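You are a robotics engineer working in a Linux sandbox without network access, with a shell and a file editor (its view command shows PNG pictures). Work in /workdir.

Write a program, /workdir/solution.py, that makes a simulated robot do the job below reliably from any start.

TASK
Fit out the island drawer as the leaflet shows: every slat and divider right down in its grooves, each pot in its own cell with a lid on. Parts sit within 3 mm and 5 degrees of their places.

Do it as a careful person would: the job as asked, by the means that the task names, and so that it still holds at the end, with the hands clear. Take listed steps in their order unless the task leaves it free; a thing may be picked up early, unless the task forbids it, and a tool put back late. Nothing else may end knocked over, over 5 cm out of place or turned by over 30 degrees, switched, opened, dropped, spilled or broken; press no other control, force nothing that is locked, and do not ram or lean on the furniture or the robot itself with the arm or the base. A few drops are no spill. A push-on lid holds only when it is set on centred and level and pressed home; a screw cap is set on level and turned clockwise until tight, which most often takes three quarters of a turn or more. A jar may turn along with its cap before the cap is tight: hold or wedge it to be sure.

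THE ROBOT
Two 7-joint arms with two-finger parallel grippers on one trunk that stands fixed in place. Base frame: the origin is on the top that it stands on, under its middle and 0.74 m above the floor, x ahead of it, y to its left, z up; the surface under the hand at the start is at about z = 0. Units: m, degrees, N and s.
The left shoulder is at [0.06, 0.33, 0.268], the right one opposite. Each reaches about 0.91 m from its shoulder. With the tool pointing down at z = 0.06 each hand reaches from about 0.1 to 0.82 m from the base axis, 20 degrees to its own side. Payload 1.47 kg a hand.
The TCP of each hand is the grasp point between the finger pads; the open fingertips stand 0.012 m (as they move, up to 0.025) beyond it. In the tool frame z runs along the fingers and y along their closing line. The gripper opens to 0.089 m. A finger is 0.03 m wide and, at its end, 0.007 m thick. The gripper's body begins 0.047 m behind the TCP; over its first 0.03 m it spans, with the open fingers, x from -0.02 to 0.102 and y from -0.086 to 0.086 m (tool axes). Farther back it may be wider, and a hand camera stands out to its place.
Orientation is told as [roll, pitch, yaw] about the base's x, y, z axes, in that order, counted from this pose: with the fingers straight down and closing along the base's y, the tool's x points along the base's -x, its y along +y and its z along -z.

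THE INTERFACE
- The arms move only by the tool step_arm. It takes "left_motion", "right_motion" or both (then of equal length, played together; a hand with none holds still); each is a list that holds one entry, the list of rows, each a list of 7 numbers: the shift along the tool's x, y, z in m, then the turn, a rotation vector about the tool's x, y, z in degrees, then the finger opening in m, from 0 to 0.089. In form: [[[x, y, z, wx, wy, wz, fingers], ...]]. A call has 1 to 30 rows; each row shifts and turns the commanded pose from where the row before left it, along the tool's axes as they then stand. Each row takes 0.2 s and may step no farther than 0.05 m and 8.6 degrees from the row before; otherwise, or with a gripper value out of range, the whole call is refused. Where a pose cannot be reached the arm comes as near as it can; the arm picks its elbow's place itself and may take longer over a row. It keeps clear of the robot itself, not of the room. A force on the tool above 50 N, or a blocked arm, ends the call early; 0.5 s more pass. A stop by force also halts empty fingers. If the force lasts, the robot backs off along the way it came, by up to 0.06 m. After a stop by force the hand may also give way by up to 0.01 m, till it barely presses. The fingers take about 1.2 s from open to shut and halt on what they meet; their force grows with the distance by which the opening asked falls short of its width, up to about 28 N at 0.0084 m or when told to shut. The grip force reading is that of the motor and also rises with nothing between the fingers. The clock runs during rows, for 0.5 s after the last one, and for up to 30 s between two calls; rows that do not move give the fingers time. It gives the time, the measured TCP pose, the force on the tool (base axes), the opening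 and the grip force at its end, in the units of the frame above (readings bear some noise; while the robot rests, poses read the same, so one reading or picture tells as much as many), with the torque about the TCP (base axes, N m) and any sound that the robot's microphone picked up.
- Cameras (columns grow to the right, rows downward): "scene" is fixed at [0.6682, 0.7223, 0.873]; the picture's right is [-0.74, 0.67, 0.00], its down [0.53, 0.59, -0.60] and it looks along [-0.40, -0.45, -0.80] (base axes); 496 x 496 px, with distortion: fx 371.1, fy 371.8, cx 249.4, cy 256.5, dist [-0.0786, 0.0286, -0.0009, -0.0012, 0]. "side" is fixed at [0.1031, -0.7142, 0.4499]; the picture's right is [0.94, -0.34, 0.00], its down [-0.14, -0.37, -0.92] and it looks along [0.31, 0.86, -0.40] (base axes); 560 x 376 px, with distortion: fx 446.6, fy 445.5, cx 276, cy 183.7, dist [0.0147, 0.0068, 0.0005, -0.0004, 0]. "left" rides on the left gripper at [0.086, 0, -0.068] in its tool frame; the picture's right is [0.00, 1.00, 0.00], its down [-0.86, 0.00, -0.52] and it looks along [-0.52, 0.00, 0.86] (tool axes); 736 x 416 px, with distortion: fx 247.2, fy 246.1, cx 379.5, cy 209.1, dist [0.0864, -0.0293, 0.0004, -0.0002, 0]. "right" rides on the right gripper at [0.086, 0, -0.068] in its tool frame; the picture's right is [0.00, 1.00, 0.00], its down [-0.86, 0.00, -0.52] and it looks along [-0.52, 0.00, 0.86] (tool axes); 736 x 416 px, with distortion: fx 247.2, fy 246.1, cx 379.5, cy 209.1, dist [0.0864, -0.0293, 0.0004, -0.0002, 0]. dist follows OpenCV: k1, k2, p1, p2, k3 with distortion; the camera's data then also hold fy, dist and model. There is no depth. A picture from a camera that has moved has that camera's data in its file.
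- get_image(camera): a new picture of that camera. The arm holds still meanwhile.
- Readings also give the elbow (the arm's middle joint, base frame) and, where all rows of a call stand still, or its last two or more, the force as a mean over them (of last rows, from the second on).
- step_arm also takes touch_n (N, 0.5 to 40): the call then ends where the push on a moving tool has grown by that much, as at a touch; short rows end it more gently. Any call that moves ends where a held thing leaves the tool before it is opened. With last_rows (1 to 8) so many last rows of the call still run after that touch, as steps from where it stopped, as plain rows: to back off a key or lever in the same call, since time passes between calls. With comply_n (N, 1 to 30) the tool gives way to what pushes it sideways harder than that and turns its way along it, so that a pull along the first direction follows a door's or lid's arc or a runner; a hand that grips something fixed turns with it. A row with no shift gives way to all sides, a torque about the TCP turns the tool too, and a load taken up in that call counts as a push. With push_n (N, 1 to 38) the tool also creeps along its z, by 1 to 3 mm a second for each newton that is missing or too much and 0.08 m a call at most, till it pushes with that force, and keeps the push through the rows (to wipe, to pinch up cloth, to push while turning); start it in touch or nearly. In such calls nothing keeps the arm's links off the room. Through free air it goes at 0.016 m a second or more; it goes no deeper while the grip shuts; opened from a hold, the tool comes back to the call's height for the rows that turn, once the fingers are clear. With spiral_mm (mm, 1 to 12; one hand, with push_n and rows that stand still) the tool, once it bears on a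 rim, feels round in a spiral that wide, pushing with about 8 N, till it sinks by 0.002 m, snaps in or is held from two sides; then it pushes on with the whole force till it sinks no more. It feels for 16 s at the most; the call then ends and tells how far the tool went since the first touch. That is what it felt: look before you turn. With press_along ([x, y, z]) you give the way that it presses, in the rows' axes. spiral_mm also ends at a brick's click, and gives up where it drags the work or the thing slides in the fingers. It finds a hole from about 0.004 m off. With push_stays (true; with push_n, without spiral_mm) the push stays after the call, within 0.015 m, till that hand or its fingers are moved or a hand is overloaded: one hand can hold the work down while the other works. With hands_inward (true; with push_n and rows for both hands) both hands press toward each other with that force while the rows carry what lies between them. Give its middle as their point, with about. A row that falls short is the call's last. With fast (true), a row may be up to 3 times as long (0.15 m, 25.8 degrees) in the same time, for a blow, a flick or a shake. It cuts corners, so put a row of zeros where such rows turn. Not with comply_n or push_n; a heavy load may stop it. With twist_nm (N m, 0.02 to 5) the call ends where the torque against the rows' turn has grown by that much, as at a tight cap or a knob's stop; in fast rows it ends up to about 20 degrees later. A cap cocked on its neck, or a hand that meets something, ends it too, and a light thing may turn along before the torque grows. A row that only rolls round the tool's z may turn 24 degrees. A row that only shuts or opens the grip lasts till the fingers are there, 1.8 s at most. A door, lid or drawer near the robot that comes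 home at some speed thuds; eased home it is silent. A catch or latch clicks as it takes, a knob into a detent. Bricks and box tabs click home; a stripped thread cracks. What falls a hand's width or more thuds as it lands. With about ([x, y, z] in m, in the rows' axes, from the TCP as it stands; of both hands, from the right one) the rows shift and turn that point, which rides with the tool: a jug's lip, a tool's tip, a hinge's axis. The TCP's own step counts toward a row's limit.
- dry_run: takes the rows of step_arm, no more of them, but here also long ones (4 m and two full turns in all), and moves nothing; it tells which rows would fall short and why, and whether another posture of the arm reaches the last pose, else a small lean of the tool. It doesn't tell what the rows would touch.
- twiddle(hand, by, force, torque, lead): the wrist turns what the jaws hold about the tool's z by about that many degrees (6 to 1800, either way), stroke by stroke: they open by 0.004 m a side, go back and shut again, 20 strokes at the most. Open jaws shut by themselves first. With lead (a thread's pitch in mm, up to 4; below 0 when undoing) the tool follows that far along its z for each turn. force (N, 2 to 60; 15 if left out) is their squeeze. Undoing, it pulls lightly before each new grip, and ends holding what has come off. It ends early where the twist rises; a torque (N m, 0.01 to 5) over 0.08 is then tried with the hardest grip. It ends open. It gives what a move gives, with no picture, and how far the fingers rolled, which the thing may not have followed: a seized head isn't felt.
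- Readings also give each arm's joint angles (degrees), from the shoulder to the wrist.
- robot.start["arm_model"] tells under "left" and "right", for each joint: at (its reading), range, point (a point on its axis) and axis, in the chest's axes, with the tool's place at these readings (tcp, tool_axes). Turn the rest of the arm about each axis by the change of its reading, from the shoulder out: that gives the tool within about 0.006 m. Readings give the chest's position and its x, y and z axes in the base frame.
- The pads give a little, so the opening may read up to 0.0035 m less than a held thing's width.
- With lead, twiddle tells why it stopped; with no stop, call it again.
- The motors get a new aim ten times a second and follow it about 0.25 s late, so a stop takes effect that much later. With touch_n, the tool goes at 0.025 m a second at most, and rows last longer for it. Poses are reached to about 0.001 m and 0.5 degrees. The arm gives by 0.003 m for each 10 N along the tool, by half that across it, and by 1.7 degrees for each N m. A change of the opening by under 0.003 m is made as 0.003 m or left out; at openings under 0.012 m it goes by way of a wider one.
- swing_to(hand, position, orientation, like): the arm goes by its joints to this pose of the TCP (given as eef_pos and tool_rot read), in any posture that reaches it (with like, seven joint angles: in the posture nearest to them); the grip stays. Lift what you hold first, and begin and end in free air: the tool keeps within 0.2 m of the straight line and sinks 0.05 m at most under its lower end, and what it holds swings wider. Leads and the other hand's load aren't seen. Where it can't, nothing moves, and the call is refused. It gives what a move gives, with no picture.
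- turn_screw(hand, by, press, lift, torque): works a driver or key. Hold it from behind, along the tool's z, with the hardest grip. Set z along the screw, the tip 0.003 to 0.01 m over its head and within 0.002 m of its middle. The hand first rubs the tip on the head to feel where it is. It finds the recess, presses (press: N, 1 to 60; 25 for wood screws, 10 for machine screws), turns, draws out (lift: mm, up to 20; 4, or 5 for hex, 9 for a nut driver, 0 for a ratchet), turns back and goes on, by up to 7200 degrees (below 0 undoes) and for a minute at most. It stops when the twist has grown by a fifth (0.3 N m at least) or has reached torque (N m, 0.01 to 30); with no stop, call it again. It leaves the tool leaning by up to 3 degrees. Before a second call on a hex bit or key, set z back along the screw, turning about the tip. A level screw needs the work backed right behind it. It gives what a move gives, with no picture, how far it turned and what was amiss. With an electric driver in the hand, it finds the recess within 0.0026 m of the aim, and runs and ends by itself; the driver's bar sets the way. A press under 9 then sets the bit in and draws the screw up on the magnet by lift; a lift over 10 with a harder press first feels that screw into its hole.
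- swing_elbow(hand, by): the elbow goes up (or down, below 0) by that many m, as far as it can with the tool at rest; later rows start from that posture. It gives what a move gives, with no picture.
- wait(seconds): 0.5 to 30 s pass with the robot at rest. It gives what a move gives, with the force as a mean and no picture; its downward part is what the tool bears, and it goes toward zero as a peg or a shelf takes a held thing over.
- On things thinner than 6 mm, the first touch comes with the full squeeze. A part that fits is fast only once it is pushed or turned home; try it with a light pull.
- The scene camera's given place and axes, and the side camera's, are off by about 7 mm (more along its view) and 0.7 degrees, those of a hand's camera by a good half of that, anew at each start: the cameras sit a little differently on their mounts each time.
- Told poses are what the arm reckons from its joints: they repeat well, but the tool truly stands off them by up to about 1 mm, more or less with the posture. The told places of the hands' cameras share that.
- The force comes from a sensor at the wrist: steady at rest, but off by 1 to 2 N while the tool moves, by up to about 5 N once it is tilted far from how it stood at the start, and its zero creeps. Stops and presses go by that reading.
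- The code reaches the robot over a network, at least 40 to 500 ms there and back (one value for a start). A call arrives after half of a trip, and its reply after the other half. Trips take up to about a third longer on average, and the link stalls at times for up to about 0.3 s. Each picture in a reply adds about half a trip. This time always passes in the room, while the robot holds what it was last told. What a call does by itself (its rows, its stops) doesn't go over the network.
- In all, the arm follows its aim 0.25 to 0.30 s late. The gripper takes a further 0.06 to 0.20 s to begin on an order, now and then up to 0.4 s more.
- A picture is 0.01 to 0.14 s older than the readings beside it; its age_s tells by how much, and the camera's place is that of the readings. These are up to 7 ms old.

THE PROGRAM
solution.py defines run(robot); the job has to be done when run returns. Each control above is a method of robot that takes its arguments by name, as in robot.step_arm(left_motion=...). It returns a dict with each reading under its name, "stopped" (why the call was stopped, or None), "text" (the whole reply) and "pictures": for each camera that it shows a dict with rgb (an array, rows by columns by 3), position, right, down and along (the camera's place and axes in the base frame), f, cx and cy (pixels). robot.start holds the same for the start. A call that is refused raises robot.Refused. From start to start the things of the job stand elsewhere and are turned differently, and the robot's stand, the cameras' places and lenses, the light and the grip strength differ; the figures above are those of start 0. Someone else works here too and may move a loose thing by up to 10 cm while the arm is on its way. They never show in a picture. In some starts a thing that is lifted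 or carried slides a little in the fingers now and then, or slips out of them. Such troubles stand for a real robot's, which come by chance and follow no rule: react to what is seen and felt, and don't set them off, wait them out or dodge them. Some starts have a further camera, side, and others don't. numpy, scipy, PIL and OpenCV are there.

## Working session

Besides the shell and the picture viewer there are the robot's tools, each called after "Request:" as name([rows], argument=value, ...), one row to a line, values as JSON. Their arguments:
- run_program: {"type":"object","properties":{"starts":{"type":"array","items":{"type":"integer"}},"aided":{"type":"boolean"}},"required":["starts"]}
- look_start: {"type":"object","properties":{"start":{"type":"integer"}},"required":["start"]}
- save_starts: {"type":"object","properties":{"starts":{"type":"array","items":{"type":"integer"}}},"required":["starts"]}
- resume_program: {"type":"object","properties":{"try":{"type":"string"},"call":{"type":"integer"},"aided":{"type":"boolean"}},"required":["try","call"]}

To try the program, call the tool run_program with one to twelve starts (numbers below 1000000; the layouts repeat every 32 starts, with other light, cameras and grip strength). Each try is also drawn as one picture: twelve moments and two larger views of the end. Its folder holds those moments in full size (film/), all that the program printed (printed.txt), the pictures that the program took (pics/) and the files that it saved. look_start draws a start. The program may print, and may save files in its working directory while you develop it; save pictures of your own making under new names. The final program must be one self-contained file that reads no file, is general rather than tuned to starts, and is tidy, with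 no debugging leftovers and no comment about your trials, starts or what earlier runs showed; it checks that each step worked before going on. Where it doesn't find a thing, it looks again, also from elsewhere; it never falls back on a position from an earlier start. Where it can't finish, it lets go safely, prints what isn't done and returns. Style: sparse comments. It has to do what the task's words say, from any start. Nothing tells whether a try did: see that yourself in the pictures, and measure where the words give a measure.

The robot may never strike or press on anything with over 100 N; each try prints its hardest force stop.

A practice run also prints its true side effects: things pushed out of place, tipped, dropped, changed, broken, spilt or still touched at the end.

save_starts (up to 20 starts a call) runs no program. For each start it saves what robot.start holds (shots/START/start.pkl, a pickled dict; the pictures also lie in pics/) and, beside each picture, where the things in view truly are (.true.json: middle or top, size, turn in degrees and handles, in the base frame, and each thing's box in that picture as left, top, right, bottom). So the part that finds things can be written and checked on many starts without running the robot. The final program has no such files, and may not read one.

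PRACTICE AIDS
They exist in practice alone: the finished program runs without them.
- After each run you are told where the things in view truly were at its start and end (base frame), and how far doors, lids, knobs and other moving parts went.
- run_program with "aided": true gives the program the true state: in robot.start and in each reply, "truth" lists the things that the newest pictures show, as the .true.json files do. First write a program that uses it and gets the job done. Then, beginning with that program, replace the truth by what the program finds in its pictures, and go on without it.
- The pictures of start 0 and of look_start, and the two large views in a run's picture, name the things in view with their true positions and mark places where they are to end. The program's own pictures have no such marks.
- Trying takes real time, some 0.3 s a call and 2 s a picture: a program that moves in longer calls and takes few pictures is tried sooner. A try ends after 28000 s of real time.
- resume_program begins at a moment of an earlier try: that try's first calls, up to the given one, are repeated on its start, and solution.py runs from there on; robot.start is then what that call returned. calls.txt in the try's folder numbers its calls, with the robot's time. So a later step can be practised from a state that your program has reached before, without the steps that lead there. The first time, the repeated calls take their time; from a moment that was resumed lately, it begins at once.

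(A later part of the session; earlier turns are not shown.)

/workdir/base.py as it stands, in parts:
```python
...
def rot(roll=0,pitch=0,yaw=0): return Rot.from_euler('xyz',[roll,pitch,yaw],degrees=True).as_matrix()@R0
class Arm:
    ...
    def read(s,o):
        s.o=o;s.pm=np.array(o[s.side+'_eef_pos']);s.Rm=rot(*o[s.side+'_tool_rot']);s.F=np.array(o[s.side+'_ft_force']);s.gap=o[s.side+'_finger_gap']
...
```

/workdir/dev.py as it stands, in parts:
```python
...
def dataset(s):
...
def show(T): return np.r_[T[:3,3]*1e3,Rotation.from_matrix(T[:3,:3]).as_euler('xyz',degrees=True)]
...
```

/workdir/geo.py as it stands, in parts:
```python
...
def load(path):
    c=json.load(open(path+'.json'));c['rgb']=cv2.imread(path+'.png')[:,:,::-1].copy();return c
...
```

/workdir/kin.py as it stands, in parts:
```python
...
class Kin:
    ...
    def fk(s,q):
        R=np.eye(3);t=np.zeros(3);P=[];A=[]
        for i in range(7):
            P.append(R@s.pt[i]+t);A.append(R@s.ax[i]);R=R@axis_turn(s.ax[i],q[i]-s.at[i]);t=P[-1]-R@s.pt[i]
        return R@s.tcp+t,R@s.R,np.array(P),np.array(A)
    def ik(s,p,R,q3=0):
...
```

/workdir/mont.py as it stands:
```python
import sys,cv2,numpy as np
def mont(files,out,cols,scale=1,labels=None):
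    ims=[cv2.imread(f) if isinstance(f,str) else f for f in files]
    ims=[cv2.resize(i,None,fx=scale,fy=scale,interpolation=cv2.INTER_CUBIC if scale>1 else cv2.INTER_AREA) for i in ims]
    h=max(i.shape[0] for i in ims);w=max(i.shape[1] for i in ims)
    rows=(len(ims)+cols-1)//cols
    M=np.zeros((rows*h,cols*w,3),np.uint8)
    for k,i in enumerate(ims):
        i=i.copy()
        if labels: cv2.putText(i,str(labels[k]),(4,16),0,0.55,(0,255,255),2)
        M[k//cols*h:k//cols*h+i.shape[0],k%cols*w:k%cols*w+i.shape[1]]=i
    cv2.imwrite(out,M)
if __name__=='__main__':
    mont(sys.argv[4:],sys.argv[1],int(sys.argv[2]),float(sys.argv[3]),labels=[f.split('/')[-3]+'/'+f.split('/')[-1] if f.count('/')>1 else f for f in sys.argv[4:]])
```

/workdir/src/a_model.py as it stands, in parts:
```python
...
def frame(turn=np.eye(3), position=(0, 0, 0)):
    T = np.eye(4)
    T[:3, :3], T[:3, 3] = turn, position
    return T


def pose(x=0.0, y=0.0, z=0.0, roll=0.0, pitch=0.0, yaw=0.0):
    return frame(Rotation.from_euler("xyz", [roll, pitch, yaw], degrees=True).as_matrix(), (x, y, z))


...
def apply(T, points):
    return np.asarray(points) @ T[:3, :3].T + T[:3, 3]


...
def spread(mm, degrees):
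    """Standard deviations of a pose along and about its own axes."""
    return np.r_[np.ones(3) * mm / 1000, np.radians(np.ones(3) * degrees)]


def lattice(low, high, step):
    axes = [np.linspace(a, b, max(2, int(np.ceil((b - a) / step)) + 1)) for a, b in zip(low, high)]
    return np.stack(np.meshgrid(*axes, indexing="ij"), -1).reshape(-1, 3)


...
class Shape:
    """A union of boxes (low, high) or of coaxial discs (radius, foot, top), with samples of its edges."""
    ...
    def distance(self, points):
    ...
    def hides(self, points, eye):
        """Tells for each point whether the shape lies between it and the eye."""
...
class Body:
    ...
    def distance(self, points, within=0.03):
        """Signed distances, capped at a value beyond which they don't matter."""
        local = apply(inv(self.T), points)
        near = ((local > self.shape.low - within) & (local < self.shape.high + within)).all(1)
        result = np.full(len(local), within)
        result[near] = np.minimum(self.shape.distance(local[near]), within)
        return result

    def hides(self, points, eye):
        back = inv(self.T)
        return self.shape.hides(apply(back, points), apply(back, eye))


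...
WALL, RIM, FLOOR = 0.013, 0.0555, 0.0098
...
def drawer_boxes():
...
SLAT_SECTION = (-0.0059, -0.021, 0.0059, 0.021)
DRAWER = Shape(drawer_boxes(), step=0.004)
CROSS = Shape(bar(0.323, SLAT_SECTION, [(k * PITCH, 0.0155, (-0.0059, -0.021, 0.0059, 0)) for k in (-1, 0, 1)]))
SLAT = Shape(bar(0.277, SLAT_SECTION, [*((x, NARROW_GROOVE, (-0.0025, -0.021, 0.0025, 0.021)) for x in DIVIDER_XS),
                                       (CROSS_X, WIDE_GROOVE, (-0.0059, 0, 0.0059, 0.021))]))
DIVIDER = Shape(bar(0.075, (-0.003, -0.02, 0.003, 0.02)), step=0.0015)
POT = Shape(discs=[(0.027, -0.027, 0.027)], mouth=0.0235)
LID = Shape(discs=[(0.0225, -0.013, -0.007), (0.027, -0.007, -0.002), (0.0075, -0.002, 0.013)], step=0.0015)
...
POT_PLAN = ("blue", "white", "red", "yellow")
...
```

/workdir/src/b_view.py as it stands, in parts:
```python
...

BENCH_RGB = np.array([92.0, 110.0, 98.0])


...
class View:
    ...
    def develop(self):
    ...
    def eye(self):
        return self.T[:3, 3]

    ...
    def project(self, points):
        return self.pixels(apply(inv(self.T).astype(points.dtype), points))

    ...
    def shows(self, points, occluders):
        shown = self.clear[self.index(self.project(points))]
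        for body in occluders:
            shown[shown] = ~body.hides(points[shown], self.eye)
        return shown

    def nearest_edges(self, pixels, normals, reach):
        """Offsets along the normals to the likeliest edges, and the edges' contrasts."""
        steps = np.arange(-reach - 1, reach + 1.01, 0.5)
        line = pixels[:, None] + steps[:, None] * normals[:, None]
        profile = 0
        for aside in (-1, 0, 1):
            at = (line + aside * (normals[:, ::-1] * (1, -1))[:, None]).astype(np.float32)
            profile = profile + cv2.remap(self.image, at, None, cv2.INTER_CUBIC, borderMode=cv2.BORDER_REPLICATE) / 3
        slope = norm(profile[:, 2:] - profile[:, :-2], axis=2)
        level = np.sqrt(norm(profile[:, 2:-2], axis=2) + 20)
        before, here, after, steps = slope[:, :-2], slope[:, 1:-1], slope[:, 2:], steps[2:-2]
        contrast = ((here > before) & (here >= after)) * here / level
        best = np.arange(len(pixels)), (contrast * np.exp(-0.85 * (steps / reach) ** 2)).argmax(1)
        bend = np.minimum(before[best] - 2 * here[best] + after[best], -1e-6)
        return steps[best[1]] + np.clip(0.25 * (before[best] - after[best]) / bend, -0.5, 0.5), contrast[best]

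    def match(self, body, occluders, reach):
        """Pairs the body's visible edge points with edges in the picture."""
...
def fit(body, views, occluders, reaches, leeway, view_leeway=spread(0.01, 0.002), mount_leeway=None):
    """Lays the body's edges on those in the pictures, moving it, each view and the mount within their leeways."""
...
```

View /workdir/tmp/m.png

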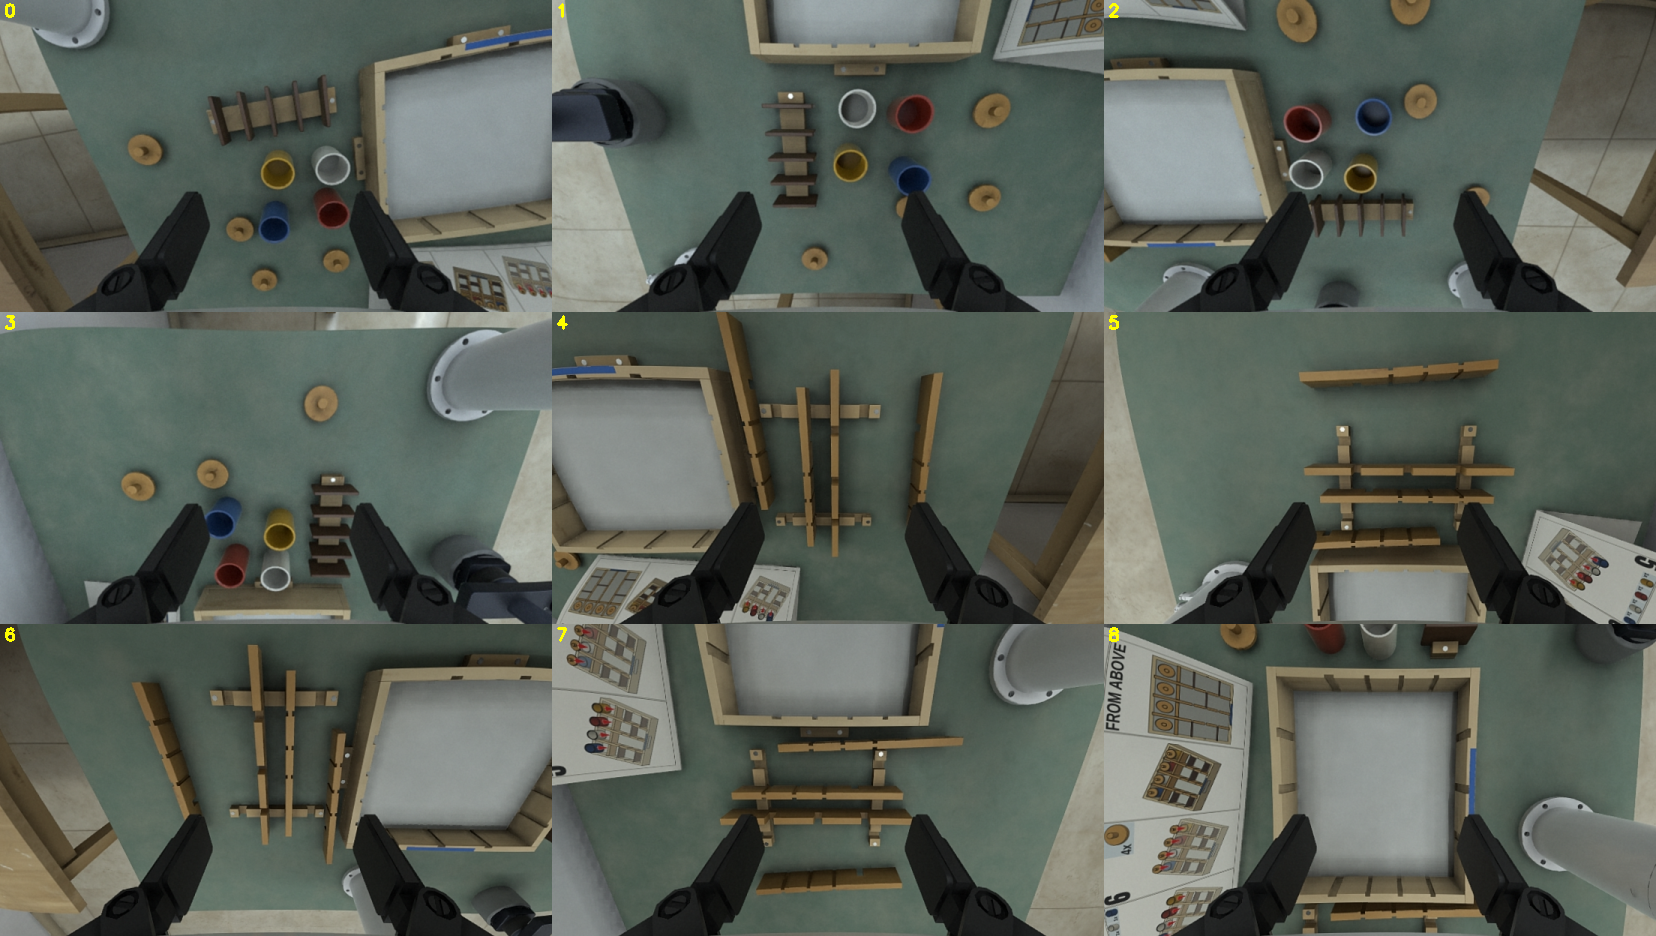

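```bash
cd /workdir && python3 - <<'E'
import re
s=open('src/b_view.py').read()
s=s.replace('''BENCH_RGB = np.array([92.0, 110.0, 98.0])
''','''BENCH_RGB = np.array([99.0, 110.0, 100.0])
FLOOR_GREY = 175

# A colour is a strip in the plane of log(R/G) and log(B/G): its ends, half its width, its range of brightness.
COLOURS = {
    "oak": ((0.22, -0.36), (0.31, -0.63), 0.07, (30, 400)),
    "pale": ((0.10, -0.19), (0.16, -0.29), 0.07, (50, 400)),
    "walnut": ((0.15, -0.08), (0.32, -0.34), 0.08, (10, 135)),
    "red": ((0.4, -0.05), (1.3, -0.35), 0.2, (15, 400)),
    "yellow": ((0.18, -0.7), (0.35, -1.65), 0.16, (20, 400)),
    "blue": ((-0.12, 0.18), (-0.58, 0.58), 0.14, (15, 400)),
    "white": ((0.01, -0.02), (0.07, -0.11), 0.05, (40, 400)),
    "bench": ((-0.085, -0.09), (-0.11, -0.12), 0.04, (40, 160)),
}
DIRECTIONS = 8
''')
s=s.replace('''    def nearest_edges(self''','''    def coloured(self, colour, points):
        if colour not in self.maps:
            start, end, width, (darkest, brightest) = (np.float32(v) for v in COLOURS[colour])
            log = np.log(self.image + 8)
            chroma = log[..., ::2] - log[..., 1:2] - start
            share = np.clip(chroma @ (end - start) / norm(end - start) ** 2, 0, 1)
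            near = norm(chroma - share[..., None] * (end - start), axis=2) < width
            brightness = self.image.max(2)
            mask = (near & (brightness > darkest) & (brightness < brightest)).astype(np.float32)
            self.maps[colour] = (cv2.blur(mask, (5, 5)) > (0.9 if colour == "bench" else 0.3)) & self.clear
        return self.maps[colour][self.index(self.project(points))]

    def edge_map(self, blur):
        """For each direction, how near each pixel is to an edge that runs that way."""
        if blur not in self.maps:
            gx, gy = (cv2.Sobel(self.image, cv2.CV_32F, *order) / 8 for order in ((1, 0), (0, 1)))
            xx, xy, yy = ((a * b).sum(2) / (norm(self.image, axis=2) + 20) for a, b in ((gx, gx), (gx, gy), (gy, gy)))
            across, contrast = np.arctan2(2 * xy, xx - yy) / 2, np.sqrt(xx + yy)
            crest = cv2.Canny(*((100 * contrast * f(across)).astype(np.int16) for f in (np.cos, np.sin)), 20, 35,
                              L2gradient=True) > 0
            layers = []
            for k in range(DIRECTIONS):
                fitting = crest & (np.abs(np.cos(across - k * np.pi / DIRECTIONS)) < 0.4)
                layers.append(cv2.distanceTransform((~fitting).astype(np.uint8), cv2.DIST_L2, 3))
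            self.maps[blur] = (255 / (1 + (np.minimum(layers, 99) / blur) ** 2)).astype(np.uint8)
        return self.maps[blur]

    def nearest_edges(self''')
open('src/b_view.py','w').write(s)
E
cat > src/c_find.py <<'E'


# ---------------------------------------------------------------- finding things

RANDOM = np.random.default_rng(0)
CELL = 0.004
FLIPS = (np.eye(4), pose(yaw=180), pose(roll=180), pose(pitch=180))
STANDING, LOOSE = spread((20, 20, 5), (0.5, 0.5, 10)), spread(20, 15)


def evidence(body, views, others):
    """How well the pictures bear the body out, from 0 to 1: by its colour and by its edges of each direction."""
    found, sought = np.zeros(3), np.zeros(3)
    inner = apply(body.T, body.shape.filling[::max(1, len(body.shape.filling) // 300) | 1])
    for view in views:
        _, tangents, _, offsets, contrast = view.match(body, others, 2)
        kind = (np.abs(tangents[:, 2 if body.shape.round else 0]) > 0.99).astype(int)
        shown = inner[view.shows(inner, others)]
        found += np.r_[np.bincount(kind, (np.abs(offsets) < 1.1) & (contrast > 0.3), 2),
                       view.coloured(body.colour, shown).sum()]
        sought += np.r_[np.bincount(kind, minlength=2), len(shown)]
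    share = found / (sought + 3)
    if body.shape.round:
        share[:2] = found[:2].sum() / (sought[:2].sum() + 10)
    return np.sqrt(share[0] * share[1]) * min(1, share[2] / 0.8)


def colour_hull(colour, views, others, low, high):
    """A grid that tells what share of the views with a sight of each cell show the colour there."""
    counts = np.ceil((high - low) / CELL).astype(int)
    cells = (low + CELL * np.indices(counts).reshape(3, -1).T).astype(np.float32)
    hits = np.array([view.coloured(colour, cells) for view in views])
    likely = np.flatnonzero(hits.sum(0) >= min(2, len(views)))
    return cells[likely], hits[:, likely], np.array([view.shows(cells[likely], others) for view in views])


def attitudes(shape, standing):
    """Orientations to try, so close together that the shape's rim moves by a cell or two."""
    step = np.degrees(CELL / shape.radius)
    if shape.round:
        angles = [(0, pitch, yaw) for pitch in ([0] if standing else range(0, 181, 15))
                  for yaw in np.linspace(0, 360, 1 + int(24 * np.sin(np.radians(pitch))), endpoint=False)]
    elif standing:
        angles = [(0, 0, yaw) for yaw in np.arange(0, 180, step)]
    else:
        steepest = int(np.degrees(np.arcsin(min(1, 0.045 / shape.radius))) / (3 * step))
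        angles = list(itertools.product(range(0, 180, 18), 3 * step * np.arange(-steepest, steepest + 1),
                                        np.arange(0, 180, 2 * step)))
    return Rotation.from_euler("xyz", angles, degrees=True).as_matrix()


def fitting_poses(shape, cells, standing, count=3000):
    """Poses in which the shape lies mostly within the cells."""
    low = cells.min(0) - 2 * shape.radius - CELL
    index = np.round((cells - low) / CELL).astype(int)
    filled = np.zeros(index.max(0) + int(2 * shape.radius / CELL) + 3, np.uint8)
    filled[tuple(index.T)] = 1
    probes = [shape.filling[norm(shape.filling, axis=1).argmin()]]
    for _ in range(40):
        probes.append(shape.filling[norm(shape.filling[:, None] - probes, axis=2).min(1).argmax()])
    probes = np.array([shape.filling[norm(shape.filling - p, axis=1) < 0.012].mean(0) for p in probes])
    turns = attitudes(shape, standing)
    flat, rows = index @ filled.strides, []
    for k, turn in enumerate(turns):
        offsets = np.round((probes[1:] - probes[0]) @ turn.T / CELL).astype(int) @ filled.strides
        alive = RANDOM.integers(len(flat), size=min(2 * len(flat), 8_000_000 // len(turns)))
        for tested, needed in ((2, 1), (8, 6), (40, 30)):
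            inside = filled.ravel()[flat[alive] + offsets[:tested, None]].sum(0)
            alive, inside = alive[inside >= needed], inside[inside >= needed]
        rows.append(np.c_[inside, alive, np.full(len(alive), k)])
    inside, cell, turn = np.vstack(rows).astype(int).T
    best = np.argsort(-inside - 4 * RANDOM.random(len(inside)))[:count]
    return turns[turn[best]], cells[cell[best]] - turns[turn[best]] @ probes[0]


def edge_scores(shape, turns, places, views, blur):
    chosen = RANDOM.choice(len(shape.points), 90, replace=False)
    turns, places = turns.astype(np.float32), places.astype(np.float32)
    points, tangents, a, b = (np.float32(v[chosen]) @ turns.transpose(0, 2, 1)
                              for v in (shape.points, shape.tangents, *shape.normals))
    points += places[:, None]
    found = sought = 0
    for view in views:
        pixels, sight = view.project(points), np.float32(view.eye) - points
        run = view.project(points + tangents / 1000) - pixels
        direction = np.round(np.arctan2(run[..., 1], run[..., 0]) * DIRECTIONS / np.pi).astype(int) % DIRECTIONS
        row, column = view.index(pixels)
        facing = (np.einsum("ijk,ijk->ij", a, sight) > 0) | (np.einsum("ijk,ijk->ij", b, sight) > 0)
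        shown = facing & view.clear[row, column]
        found = found + (shown * view.edge_map(blur)[direction, row, column]).sum(1) / 255
        sought = sought + shown.sum(1)
    return found / (sought + 30)


def likeliest_poses(shape, cells, views, standing, count):
    """Separate poses within the cells, each improved by trial on the pictures' edges."""
    turns, places = fitting_poses(shape, cells, standing)
    scores = edge_scores(shape, turns, places, views, 2.5) if len(turns) else np.zeros(1)
    for _ in range(count):
        if scores.max() <= 0:
            return
        near = np.flatnonzero((norm(places - places[scores.argmax()], axis=1) < 0.02) & (scores > 0))
        R, p, merit = turns[near], places[near], scores[near]
        scores[near] = 0
        for size, blur in ((0.003, 2.5), (0.002, 2.5), (0.0012, 1.2)):
            parents = np.resize(np.argsort(-merit)[:10], 150)
            nudge = RANDOM.normal(size=(150, 3)) * size / np.maximum(norm(shape.high * (1 - np.eye(3)), axis=1), 0.02)
            R = R[parents] @ Rotation.from_rotvec(nudge * (Z if standing else 1)).as_matrix()
            p = p[parents] + RANDOM.normal(size=(150, 3)) * size
            merit = edge_scores(shape, R, p, views, blur)
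        yield frame(R[merit.argmax()], p[merit.argmax()])


def best_way_round(body, views, others):
    """Settles which end and edge of a nearly symmetric thing is which, and where a slat lies along its line."""
    slides = np.zeros(1) if body.shape is DRAWER else np.arange(-0.05, 0.05, 0.001)
    options = []
    for flip in FLIPS[:2 if body.shape is DRAWER else 4]:
        turned, merit = body.at(body.T @ flip), np.zeros(len(slides))
        across = np.abs(body.shape.tangents[:, 0]) < 0.5
        points, tangents = apply(turned.T, body.shape.points[across]), body.shape.tangents[across] @ turned.T[:3, :3].T
        for view in views:
            shown = ~turned.hides(points, view.eye)
            run = view.project(points + tangents / 1000)[shown] - view.project(points)[shown]
            direction = np.round(np.arctan2(run[:, 1], run[:, 0]) * DIRECTIONS / np.pi).astype(int) % DIRECTIONS
            row, column = view.index(view.project(points[shown] + slides[:, None, None] * turned.T[:3, 0]))
            merit += view.edge_map(1.2)[direction, row, column].sum(1)
        turned.T = turned.T @ pose(x=slides[merit.argmax()])
        fit(turned, views, others, (2, 1.5), spread(2, 0.5))
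        options.append(turned)
    body.T = max(options, key=lambda option: evidence(option, views, others)).T


def search(kind, views, others, low, high, standing=True, count=1):
    """Up to so many things of a kind between two corners, each with its evidence, the surest first."""
    cells, hits, shown = colour_hull(kind.colour, views, others, np.array(low), np.array(high))
    inside = cells[(hits & shown).sum(0) > 0.6 * (shown.sum(0) + 0.5)]
    found = []
    for T in likeliest_poses(kind.shape, inside, views, standing, 2 * count + 2) if len(inside) > 20 else ():
        body = kind.at(T)
        fit(body, views, others, (3, 2, 1.5), STANDING if standing else LOOSE)
        if body.shape in (SLAT, CROSS, DRAWER):
            best_way_round(body, views, others)
        found.append((evidence(body, views, others), body))
    kept = []
    for merit, body in sorted(found, key=lambda entry: -entry[0]):
        inner = apply(body.T, body.shape.filling)
        if all((other.distance(inner) < -0.001).mean() < 0.05 for other in [*others, *(b for _, b in kept)]):
            kept.append((merit, body))
    return kept
E
cat >> dev.py <<'E'
def calibrated(s):
    V,cams,parts,dr=dataset(s)
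    for side,vs in(('left',V[8:13]),('right',V[13:])):
        d=dr.at(dr.T.copy())
        fit(d,vs,[],(8,5,3,2,1.5,1.5),spread((10,10,.5),(.05,.05,2)),spread(.1,.02),spread(4,.5))
        cams[side].calibrated=True
        fl=apply(d.T,lattice((-.08,-.1,FLOOR),(.08,.1,FLOOR),.01))
        cams[side].gain*=175/np.mean([np.median(v.image[v.index(v.project(fl[v.shows(fl,[])]))],axis=0) for v in vs],0)
    for v in V: v.develop()
    return V,cams,parts,dr
def err(b,parts):
    c=[p for p in parts if p.shape is b.shape and p.colour==b.colour]
    t=min(c,key=lambda p:norm(p.T[:3,3]-b.T[:3,3]));e=show(inv(t.T)@b.T)
    if b.shape.round: e[5]=0
    if b.shape is DIVIDER: e[5]=(e[5]+90)%180-90
    return e
E
cat > t3.py <<'E'
from dev import *
for s in [int(a) for a in sys.argv[1:]] or S:
    V,cams,parts,dr=dataset(s)
    t=time.time()
    r=search(dr,V[8:9],[],(0.05,-.1,0.03),(.7,.6,.06))
    print(s,'drawer',[(round(m,2),show(inv(dr.T)@b.T).round()) for m,b in r[:2]],round(time.time()-t,1))
    V,cams,parts,dr=calibrated(s)
    known=[dr]
    for sh,col,n,vs in [(CROSS,'oak',1,V[4:8]),(SLAT,'oak',3,V[4:8]),*[(POT,c,1,V[:4]) for c in POT_PLAN],(LID,'oak',4,V[:4]),(DIVIDER,'walnut',5,V[:4])]:
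        t=time.time()
        r=search(Body('',sh,col),vs,known,*(((0.05,.35,0),(.65,.85,.06)) if vs[0] is V[4] else ((0.05,-.4,0),(.7,.2,.06))),count=n)
        print('  ',col,n,' '.join(f"{m:.2f}({norm(err(b,parts)[:3]):.1f},{norm(err(b,parts)[3:]):.1f})"+(' |' if k==n-1 else '') for k,(m,b) in enumerate(r[:n+2])),'t',round(time.time()-t,1))
        known+=[b for m,b in r[:n]]
E
export OMP_NUM_THREADS=1 OPENBLAS_NUM_THREADS=1; python3 t3.py 2 22 23
```

```text
2 drawer [] 0.2
   oak 1 0.81(1.3,0.1) | 0.59(50.5,254.3) 0.59(52.6,254.3) t 1.6
   oak 3 0.85(1.1,0.5) 0.85(1.4,0.2) 0.84(1.1,0.3) | t 2.3
   blue 1 0.82(1.3,0.5) | t 0.6
   white 1 0.91(1.1,0.6) | 0.24(376.4,0.1) t 0.7
   red 1 0.88(1.1,0.8) | t 0.3
   yellow 1 0.89(1.3,0.5) | t 0.3
   oak 4 0.77(0.8,0.1) 0.77(1.8,0.2) 0.74(140.5,0.1) 0.74(1.2,0.1) | t 0.7
   walnut 5 0.81(2.3,0.3) 0.79(1.1,0.3) 0.79(1.4,0.6) 0.74(1.8,1.1) 0.73(2.1,0.7) | 0.31(22.6,55.7) t 0.8
22 drawer [] 0.2
   oak 1 0.87(0.9,0.3) | 0.59(165.8,179.1) 0.57(52.4,254.2) t 1.5
   oak 3 0.91(0.7,1.5) 0.89(1.0,0.5) 0.89(1.0,0.4) | t 2.4
   blue 1 0.91(1.2,0.7) | t 0.6
   white 1 0.94(0.9,0.4) | 0.31(407.6,0.1) t 0.7
   red 1 0.93(0.7,0.3) | t 0.3
   yellow 1 0.95(0.7,0.2) | t 0.3
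   oak 4 0.81(1.3,0.1) 0.79(1.1,0.5) 0.71(1.2,0.2) 0.70(134.2,0.3) | t 0.7
   walnut 5 0.89(0.8,0.3) 0.89(0.2,0.3) 0.88(0.9,0.3) 0.88(0.3,0.3) 0.87(0.8,0.7) | t 0.6
23 drawer [] 0.2
   oak 1 0.83(0.5,0.2) | 0.58(50.7,179.6) t 1.5
   oak 3 0.89(0.3,0.2) 0.86(0.6,0.9) 0.84(0.3,0.4) | t 2.3
   blue 1 0.96(1.0,0.2) | t 0.6
   white 1 0.93(0.4,0.3) | 0.50(270.4,0.4) t 0.6
   red 1 0.93(0.8,0.5) | t 0.3
   yellow 1 0.90(0.3,0.1) | t 0.2
   oak 4 0.81(0.9,0.6) 0.80(113.1,0.1) 0.77(0.9,0.2) 0.76(0.8,0.2) | t 0.6
   walnut 5 0.88(1.0,0.4) 0.86(0.6,0.4) 0.86(0.9,0.3) 0.85(0.5,0.2) 0.81(0.4,0.4) | t 0.7
```

```bash
cd /workdir && python3 - <<'E'
s=open('src/a_model.py').read()
s=s.replace('''DRAWER = Shape(drawer_boxes(), step=0.004)
''','''DRAWER = Shape(drawer_boxes(), step=0.004)
DRAWER.filling = DRAWER.filling[DRAWER.filling[:, 2] > RIM - 0.01]
''')
open('src/a_model.py','w').write(s)
E
cat > t3.py <<'E'
from dev import *
standing=sys.argv[1]=='1'
for s in [int(a) for a in sys.argv[2:]] or S:
    V,cams,parts,dr=dataset(s)
    t=time.time()
    r=search(dr,V[8:9],[],(0.05,-.1,0.04),(.7,.6,.06))
    print(s,'drawer',[(round(m,2),show(inv(dr.T)@b.T).round()) for m,b in r[:2]],round(time.time()-t,1))
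    V,cams,parts,dr=calibrated(s)
    known=[dr];out=[]
    for sh,col,n,vs in [(CROSS,'oak',1,V[4:8]),(SLAT,'oak',3,V[4:8]),*[(POT,c,1,V[:4]) for c in POT_PLAN],(LID,'oak',4,V[:4]),(DIVIDER,'walnut',5,V[:4])]:
        t=time.time()
        r=search(Body('',sh,col),vs,known,*(((0.05,.35,0),(.65,.85,.06)) if vs[0] is V[4] else ((0.05,-.4,0),(.7,.2,.06))),standing,count=n)
        E=np.array([(m,norm(err(b,parts)[:3]),norm(err(b,parts)[3:])) for m,b in r[:n]]).reshape(-1,3)
        out.append(f"{len(E)}/{n} {E[:,0].min():.2f}|{r[n][0] if len(r)>n else 0:.2f} ({np.sort(E[:,1])[-2 if sh is LID and len(E)>1 else -1]:.1f},{E[:,2].max():.1f}) {time.time()-t:.0f}s" if len(E) else 'NONE')
        known+=[b for m,b in r[:n]]
    print('   ','; '.join(out))
E
export OMP_NUM_THREADS=1 OPENBLAS_NUM_THREADS=1; (python3 t3.py 0 2 22 > tmp/o2 2>&1 &) ; python3 t3.py 1; cat tmp/o2
```

```text
2 drawer [(np.float64(0.92), array([ 1., -5., -4., -0., -0., -0.]))] 0.3
    1/1 0.80|0.59 (1.3,0.2) 2s; 3/3 0.84|0.00 (1.4,0.5) 2s; 1/1 0.82|0.00 (1.3,0.5) 1s; 1/1 0.91|0.25 (1.1,0.6) 1s; 1/1 0.88|0.00 (1.0,0.8) 0s; 1/1 0.89|0.00 (1.3,0.5) 0s; 4/4 0.74|0.00 (1.8,0.2) 1s; 5/5 0.72|0.00 (2.3,1.1) 1s
3 drawer [(np.float64(0.92), array([ 0., -4., -1., -0., -0., -0.]))] 0.3
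    1/1 0.83|0.60 (1.0,0.3) 2s; 3/3 0.78|0.00 (1.1,1.6) 2s; 1/1 0.91|0.00 (1.0,0.6) 1s; 1/1 0.92|0.48 (1.5,0.5) 1s; 1/1 0.90|0.00 (1.6,0.7) 0s; 1/1 0.93|0.00 (1.3,0.3) 0s; 4/4 0.78|0.00 (1.0,0.5) 1s; 5/5 0.78|0.41 (1.7,0.5) 1s
8 drawer [(np.float64(0.94), array([ 7., -0., -6., -0., -0., -0.]))] 0.3
    1/1 0.89|0.58 (1.0,0.3) 2s; 3/3 0.83|0.00 (1.0,0.5) 2s; 1/1 0.91|0.00 (1.6,0.3) 1s; 1/1 0.90|0.50 (2.0,0.5) 1s; 1/1 0.92|0.00 (2.0,0.6) 0s; 1/1 0.95|0.00 (1.9,0.3) 0s; 4/4 0.78|0.00 (1.9,0.4) 1s; 5/5 0.82|0.00 (3.1,0.6) 1s
9 drawer [(np.float64(0.93), array([-2., -4., -1., -0.,  1.,  0.]))] 0.3
    1/1 0.88|0.66 (1.3,179.5) 2s; 3/3 0.86|0.00 (1.5,1.4) 2s; 1/1 0.90|0.00 (1.1,0.4) 1s; 1/1 0.92|0.45 (1.2,0.5) 1s; 1/1 0.90|0.00 (0.9,0.7) 0s; 1/1 0.95|0.00 (0.7,0.3) 0s; 4/4 0.72|0.00 (1.8,0.4) 1s; 5/5 0.79|0.00 (1.2,0.5) 1s
16 drawer [(np.float64(0.91), array([ 3., -2.,  2., -0.,  0., -0.]))] 0.5
    1/1 0.82|0.56 (1.5,0.1) 2s; 3/3 0.80|0.00 (1.6,0.4) 2s; 1/1 0.91|0.00 (1.3,0.4) 1s; 1/1 0.95|0.45 (1.6,0.4) 1s; 1/1 0.90|0.00 (1.2,0.8) 0s; 1/1 0.94|0.00 (1.1,0.2) 0s; 4/4 0.73|0.00 (1.7,0.5) 1s; 5/5 0.80|0.00 (1.9,0.7) 1s
22 drawer [(np.float64(0.94), array([ 1., -3., -2., -0.,  0., -0.]))] 0.3
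    1/1 0.87|0.61 (0.9,179.9) 2s; 2/3 0.89|0.00 (1.0,0.5) 2s; 1/1 0.91|0.00 (1.2,0.7) 1s; 1/1 0.94|0.26 (0.9,0.4) 1s; 1/1 0.92|0.00 (0.7,0.3) 0s; 1/1 0.95|0.00 (0.7,0.2) 0s; 4/4 0.70|0.00 (1.3,0.5) 1s; 5/5 0.87|0.00 (1.3,0.7) 1s
23 drawer [(np.float64(0.93), array([-0.,  3.,  2., -0.,  0., -0.]))] 0.4
    1/1 0.83|0.58 (0.5,179.9) 2s; 3/3 0.85|0.00 (0.6,0.9) 2s; 1/1 0.96|0.00 (1.0,0.2) 1s; 1/1 0.93|0.46 (0.4,0.4) 1s; 1/1 0.93|0.00 (0.8,0.5) 0s; 1/1 0.89|0.00 (0.3,0.1) 0s; 4/4 0.76|0.00 (0.9,0.6) 1s; 5/5 0.81|0.00 (1.0,0.5) 1s
24 drawer [(np.float64(0.91), array([ 3.,  1.,  6.,  0.,  0., -0.]))] 0.6
    1/1 0.85|0.61 (0.8,0.4) 2s; 3/3 0.85|0.00 (0.9,0.5) 2s; 1/1 0.91|0.00 (1.0,0.5) 1s; 1/1 0.89|0.41 (0.3,0.4) 1s; 1/1 0.87|0.00 (1.0,1.0) 0s; 1/1 0.92|0.00 (1.1,0.3) 0s; 4/4 0.73|0.00 (0.9,0.4) 1s; 5/5 0.74|0.39 (1.6,0.9) 1s
25 drawer [(np.float64(0.93), array([ 1.,  4., -1.,  0.,  0.,  0.]))] 0.3
    1/1 0.86|0.63 (0.7,0.5) 1s; 3/3 0.84|0.00 (0.7,0.4) 2s; 1/1 0.89|0.00 (0.8,0.9) 1s; 1/1 0.95|0.30 (0.4,0.5) 1s; 1/1 0.91|0.00 (1.2,0.9) 0s; 1/1 0.95|0.00 (0.7,0.2) 0s; 4/4 0.66|0.00 (1.3,0.5) 1s; 5/5 0.85|0.00 (0.9,0.6) 1s
31 drawer [(np.float64(0.94), array([ 3.,  2., -7.,  0., -0.,  0.]))] 0.4
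    1/1 0.87|0.55 (0.9,0.2) 1s; 3/3 0.83|0.00 (0.9,0.3) 2s; 1/1 0.88|0.00 (0.8,0.4) 1s; 1/1 0.91|0.24 (0.2,0.4) 1s; 1/1 0.89|0.00 (0.2,0.6) 0s; 1/1 0.92|0.00 (0.7,0.2) 0s; 4/4 0.69|0.00 (0.6,0.5) 1s; 5/5 0.77|0.00 (1.5,0.8) 1s
2 drawer [(np.float64(0.92), array([ 1., -5., -4., -0., -0., -0.]))] 0.3
    1/1 0.80|0.60 (1.3,0.2) 2s; 3/3 0.84|0.00 (1.4,0.6) 2s; 1/1 0.82|0.00 (1.4,1.2) 1s; 1/1 0.91|0.35 (1.1,1.5) 1s; 1/1 0.88|0.00 (0.9,1.5) 0s; 1/1 0.90|0.00 (1.4,0.9) 0s; 4/4 0.73|0.00 (2.1,2.0) 1s; 5/5 0.74|0.00 (2.9,178.7) 1s
22 drawer [(np.float64(0.93), array([ 1., -3., -2., -0.,  0., -0.]))] 0.4
    1/1 0.87|0.61 (0.9,0.3) 2s; 3/3 0.89|0.00 (1.0,1.5) 3s; 1/1 0.90|0.00 (1.3,1.2) 1s; 1/1 0.94|0.33 (0.9,0.6) 1s; 1/1 0.93|0.00 (0.7,0.5) 0s; 1/1 0.95|0.00 (0.7,0.2) 0s; 4/4 0.69|0.00 (2.6,9.1) 1s; 5/5 0.87|0.00 (1.2,0.9) 1s
```

```bash
cd /workdir && python3 - <<'E'
s=open('src/c_find.py').read()
s=s.replace('''        yield frame(R[merit.argmax()], p[merit.argmax()])
''','''        T = frame(R[merit.argmax()], p[merit.argmax()])
        scores[shape.distance(apply(inv(T), places)) < 2 * CELL] /= 2
        yield T
''')
s=s.replace('''    """A grid that tells what share of the views with a sight of each cell show the colour there."""
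    counts = np.ceil((high - low) / CELL).astype(int)''','''    """The cells of space that have the colour in most of the views that show them."""
    counts = np.ceil(np.subtract(high, low) / CELL).astype(int)''')
s=s.replace('''    likely = np.flatnonzero(hits.sum(0) >= min(2, len(views)))
    return cells[likely], hits[:, likely], np.array([view.shows(cells[likely], others) for view in views])
''','''    likely = hits.sum(0) >= min(2, len(views))
    shown = np.array([view.shows(cells[likely], others) for view in views])
    return cells[likely][(hits[:, likely] & shown).sum(0) > 0.6 * (shown.sum(0) + 0.5)]
''')
s=s.replace('''    cells, hits, shown = colour_hull(kind.colour, views, others, np.array(low), np.array(high))
    inside = cells[(hits & shown).sum(0) > 0.6 * (shown.sum(0) + 0.5)]
    found = []
    for T in likeliest_poses(kind.shape, inside, views, standing, 2 * count + 2) if len(inside) > 20 else ():''','''    cells = colour_hull(kind.colour, views, others, low, high)
    found = []
    for T in likeliest_poses(kind.shape, cells, views, standing, 2 * count + 2) if len(cells) > 20 else ():''')
open('src/c_find.py','w').write(s)
E
cat > t4.py <<'E'
import pickle,numpy as np
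from kin import *
from base import rot
np.set_printoptions(suppress=True,precision=3,linewidth=170)
st=pickle.load(open('shots/0/start.pkl','rb'))
print(st['arm_model']['left'])
K=Kin(st,'left')
for a,b in [((.28,.33),(.7,.33)),((.28,.33),(.5,.33)),((.5,.33),(.74,.33))]:
    qa,_=K.ik(np.array([*a,.18]),rot(0,0,-180));qb,_=K.ik(np.array([*b,.18]),rot(0,0,-180))
    print([round(K.fk(np.radians(qa+(qb-qa)*t))[0][2],3) for t in np.linspace(0,1,7)])
for z in (.056,.11,.19):
  for p in (0,-10,-20,10,20):
    print(z,p,[round(K.ik(np.array([.232,.373,z]),rot(0,p,-90),np.radians(q3))[1],1) for q3 in (0,-30,-60,-90,30,60,90)], round(Kin(st,'right').ik(np.array([.232,.373,z]),rot(0,p,-90))[1],1))
E
python3 t4.py; ls runs/006_start2 runs/006_start2/pics | head -20; head -5 runs/006_start2/calls.txt; cat runs/006_start2/pics/*right.json | head -c 700
```

```text
{'at': [-36.42, -25.1, 10.98, 129.85, 4.83, 74.95, 152.32], 'range': [[-175.0, 175.0], [-116.0, 118.0], [-175.0, 175.0], [-3.0, 181.0], [-175.0, 175.0], [-95.0, 178.0], [-175.0, 175.0]], 'point': [[0.06, 0.33, 0.0], [0.06, 0.33, 0.0], [-0.04, 0.2562, 0.2654], [0.0035, 0.2759, 0.2872], [0.3171, 0.4332, 0.2726], [0.3171, 0.4332, 0.2726], [0.3843, 0.4685, 0.1755]], 'axis': [[0.0, 0.0, -1.0], [-0.5937, 0.8047, 0.0], [0.3414, 0.2518, -0.9056], [-0.444, 0.8924, 0.0808], [-0.8548, -0.4489, 0.2605], [-0.4651, 0.8853, -0.0005], [0.0006, 0.0008, 1.0]], 'slides': [False, False, False, False, False, False, False], 'tcp': [0.3842, 0.4684, 0.0257], 'tool_axes': [[-1.0, -0.0007, 0.0006], [-0.0007, 1.0, -0.0008], [-0.0006, -0.0008, -1.0]]}
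[np.float64(0.18), np.float64(0.227), np.float64(0.256), np.float64(0.266), np.float64(0.255), np.float64(0.226), np.float64(0.18)]
[np.float64(0.18), np.float64(0.194), np.float64(0.203), np.float64(0.206), np.float64(0.204), np.float64(0.195), np.float64(0.18)]
[np.float64(0.18), np.float64(0.193), np.float64(0.2), np.float64(0.202), np.float64(0.199), np.float64(0.192), np.float64(0.18)]
0.056 0 [np.float64(-5.4), np.float64(-4.2), np.float64(-0.9), -9, np.float64(-4.2), np.float64(-0.9), -9] 29.1
0.056 -10 [np.float64(-2.1), np.float64(-1.9), np.float64(0.7), np.float64(-45.4), np.float64(-0.3), np.float64(2.9), -9] -9
0.056 -20 [np.float64(2.7), np.float64(2.0), np.float64(3.5), -9, np.float64(4.5), np.float64(7.3), np.float64(9.1)] -9
0.056 10 [np.float64(-6.5), np.float64(-4.4), np.float64(-1.3), -9, np.float64(-6.2), np.float64(-3.5), np.float64(-24.5)] 62.3
0.056 20 [np.float64(-5.1), np.float64(-2.7), np.float64(0.1), -9, np.float64(-6.0), np.float64(-4.1), np.float64(-25.1)] 68.8
0.11 0 [np.float64(0.2), np.float64(1.5), np.float64(6.8), -9, np.float64(1.5), np.float64(6.8), -9] -9
0.11 -10 [np.float64(2.8), np.float64(3.2), np.float64(7.0), -9, np.float64(4.8), np.float64(10.7), -9] -9
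0.11 -20 [np.float64(6.6), np.float64(6.1), np.float64(8.5), -9, np.float64(8.7), np.float64(13.6), -9] -9
0.11 10 [np.float64(-1.0), np.float64(1.2), -9, -9, np.float64(-0.6), np.float64(3.4), -9] 65.1
0.11 20 [np.float64(-0.5), np.float64(2.1), -9, -9, np.float64(-1.2), np.float64(1.5), -9] 73.8
0.19 0 [np.float64(12.2), np.float64(14.2), -9, -9, np.float64(14.2), -9, -9] -9
0.19 -10 [np.float64(14.2), np.float64(14.8), -9, -9, np.float64(16.8), -9, -9] -9
0.19 -20 [np.float64(16.8), np.float64(16.3), -9, -9, np.float64(19.5), -9, -9] -9
0.19 10 [np.float64(11.1), np.float64(14.4), -9, -9, np.float64(11.8), -9, -9] 56.5
0.19 20 [np.float64(10.9), np.float64(14.8), -9, -9, np.float64(10.3), -9, -9] 77.5
runs/006_start2:
calls.txt
film
film.png
pics
printed.txt
solution.py
views.pkl

runs/006_start2/pics:
000_left.json
000_left.png
000_right.json
000_right.png
000_scene.json
000_scene.png
000_side.json
000_side.png
003_right.json
003_right.png
1 1.6 s swing_to
2 2.7 s wait
3 2.8 s get_image
4 5.1 s swing_to
5 6.3 s wait
{"position": [0.4305, -0.0256, 0.327], "right": [0.0023, 1.0, -0.0021], "down": [0.8567, -0.0009, 0.5157], "along": [0.5157, -0.003, -0.8567], "f": 247.2, "cx": 379.5, "cy": 209.1, "fy": 246.1, "dist": [0.0864, -0.0293, 0.0004, -0.0002, 0], "model": "radial", "age_s": 0.087}{"position": [0.2492, -0.0492, 0.3293], "right": [0.1733, 0.9849, -0.0068], "down": [0.9464, -0.1646, 0.278], "along": [0.2727, -0.0545, -0.9605], "f": 247.2, "cx": 379.5, "cy": 209.1, "fy": 246.1, "dist": [0.0864, -0.0293, 0.0004, -0.0002, 0], "model": "radial", "age_s": 0.092}{"position": [0.3304, 0.0208, 0.3291], "right": [1.0, 0.0046, -0.0032], "down": [0.0053, -0.9595, 0.2816], "along": [-0.0017, -0.2816, -0.9595], "
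```

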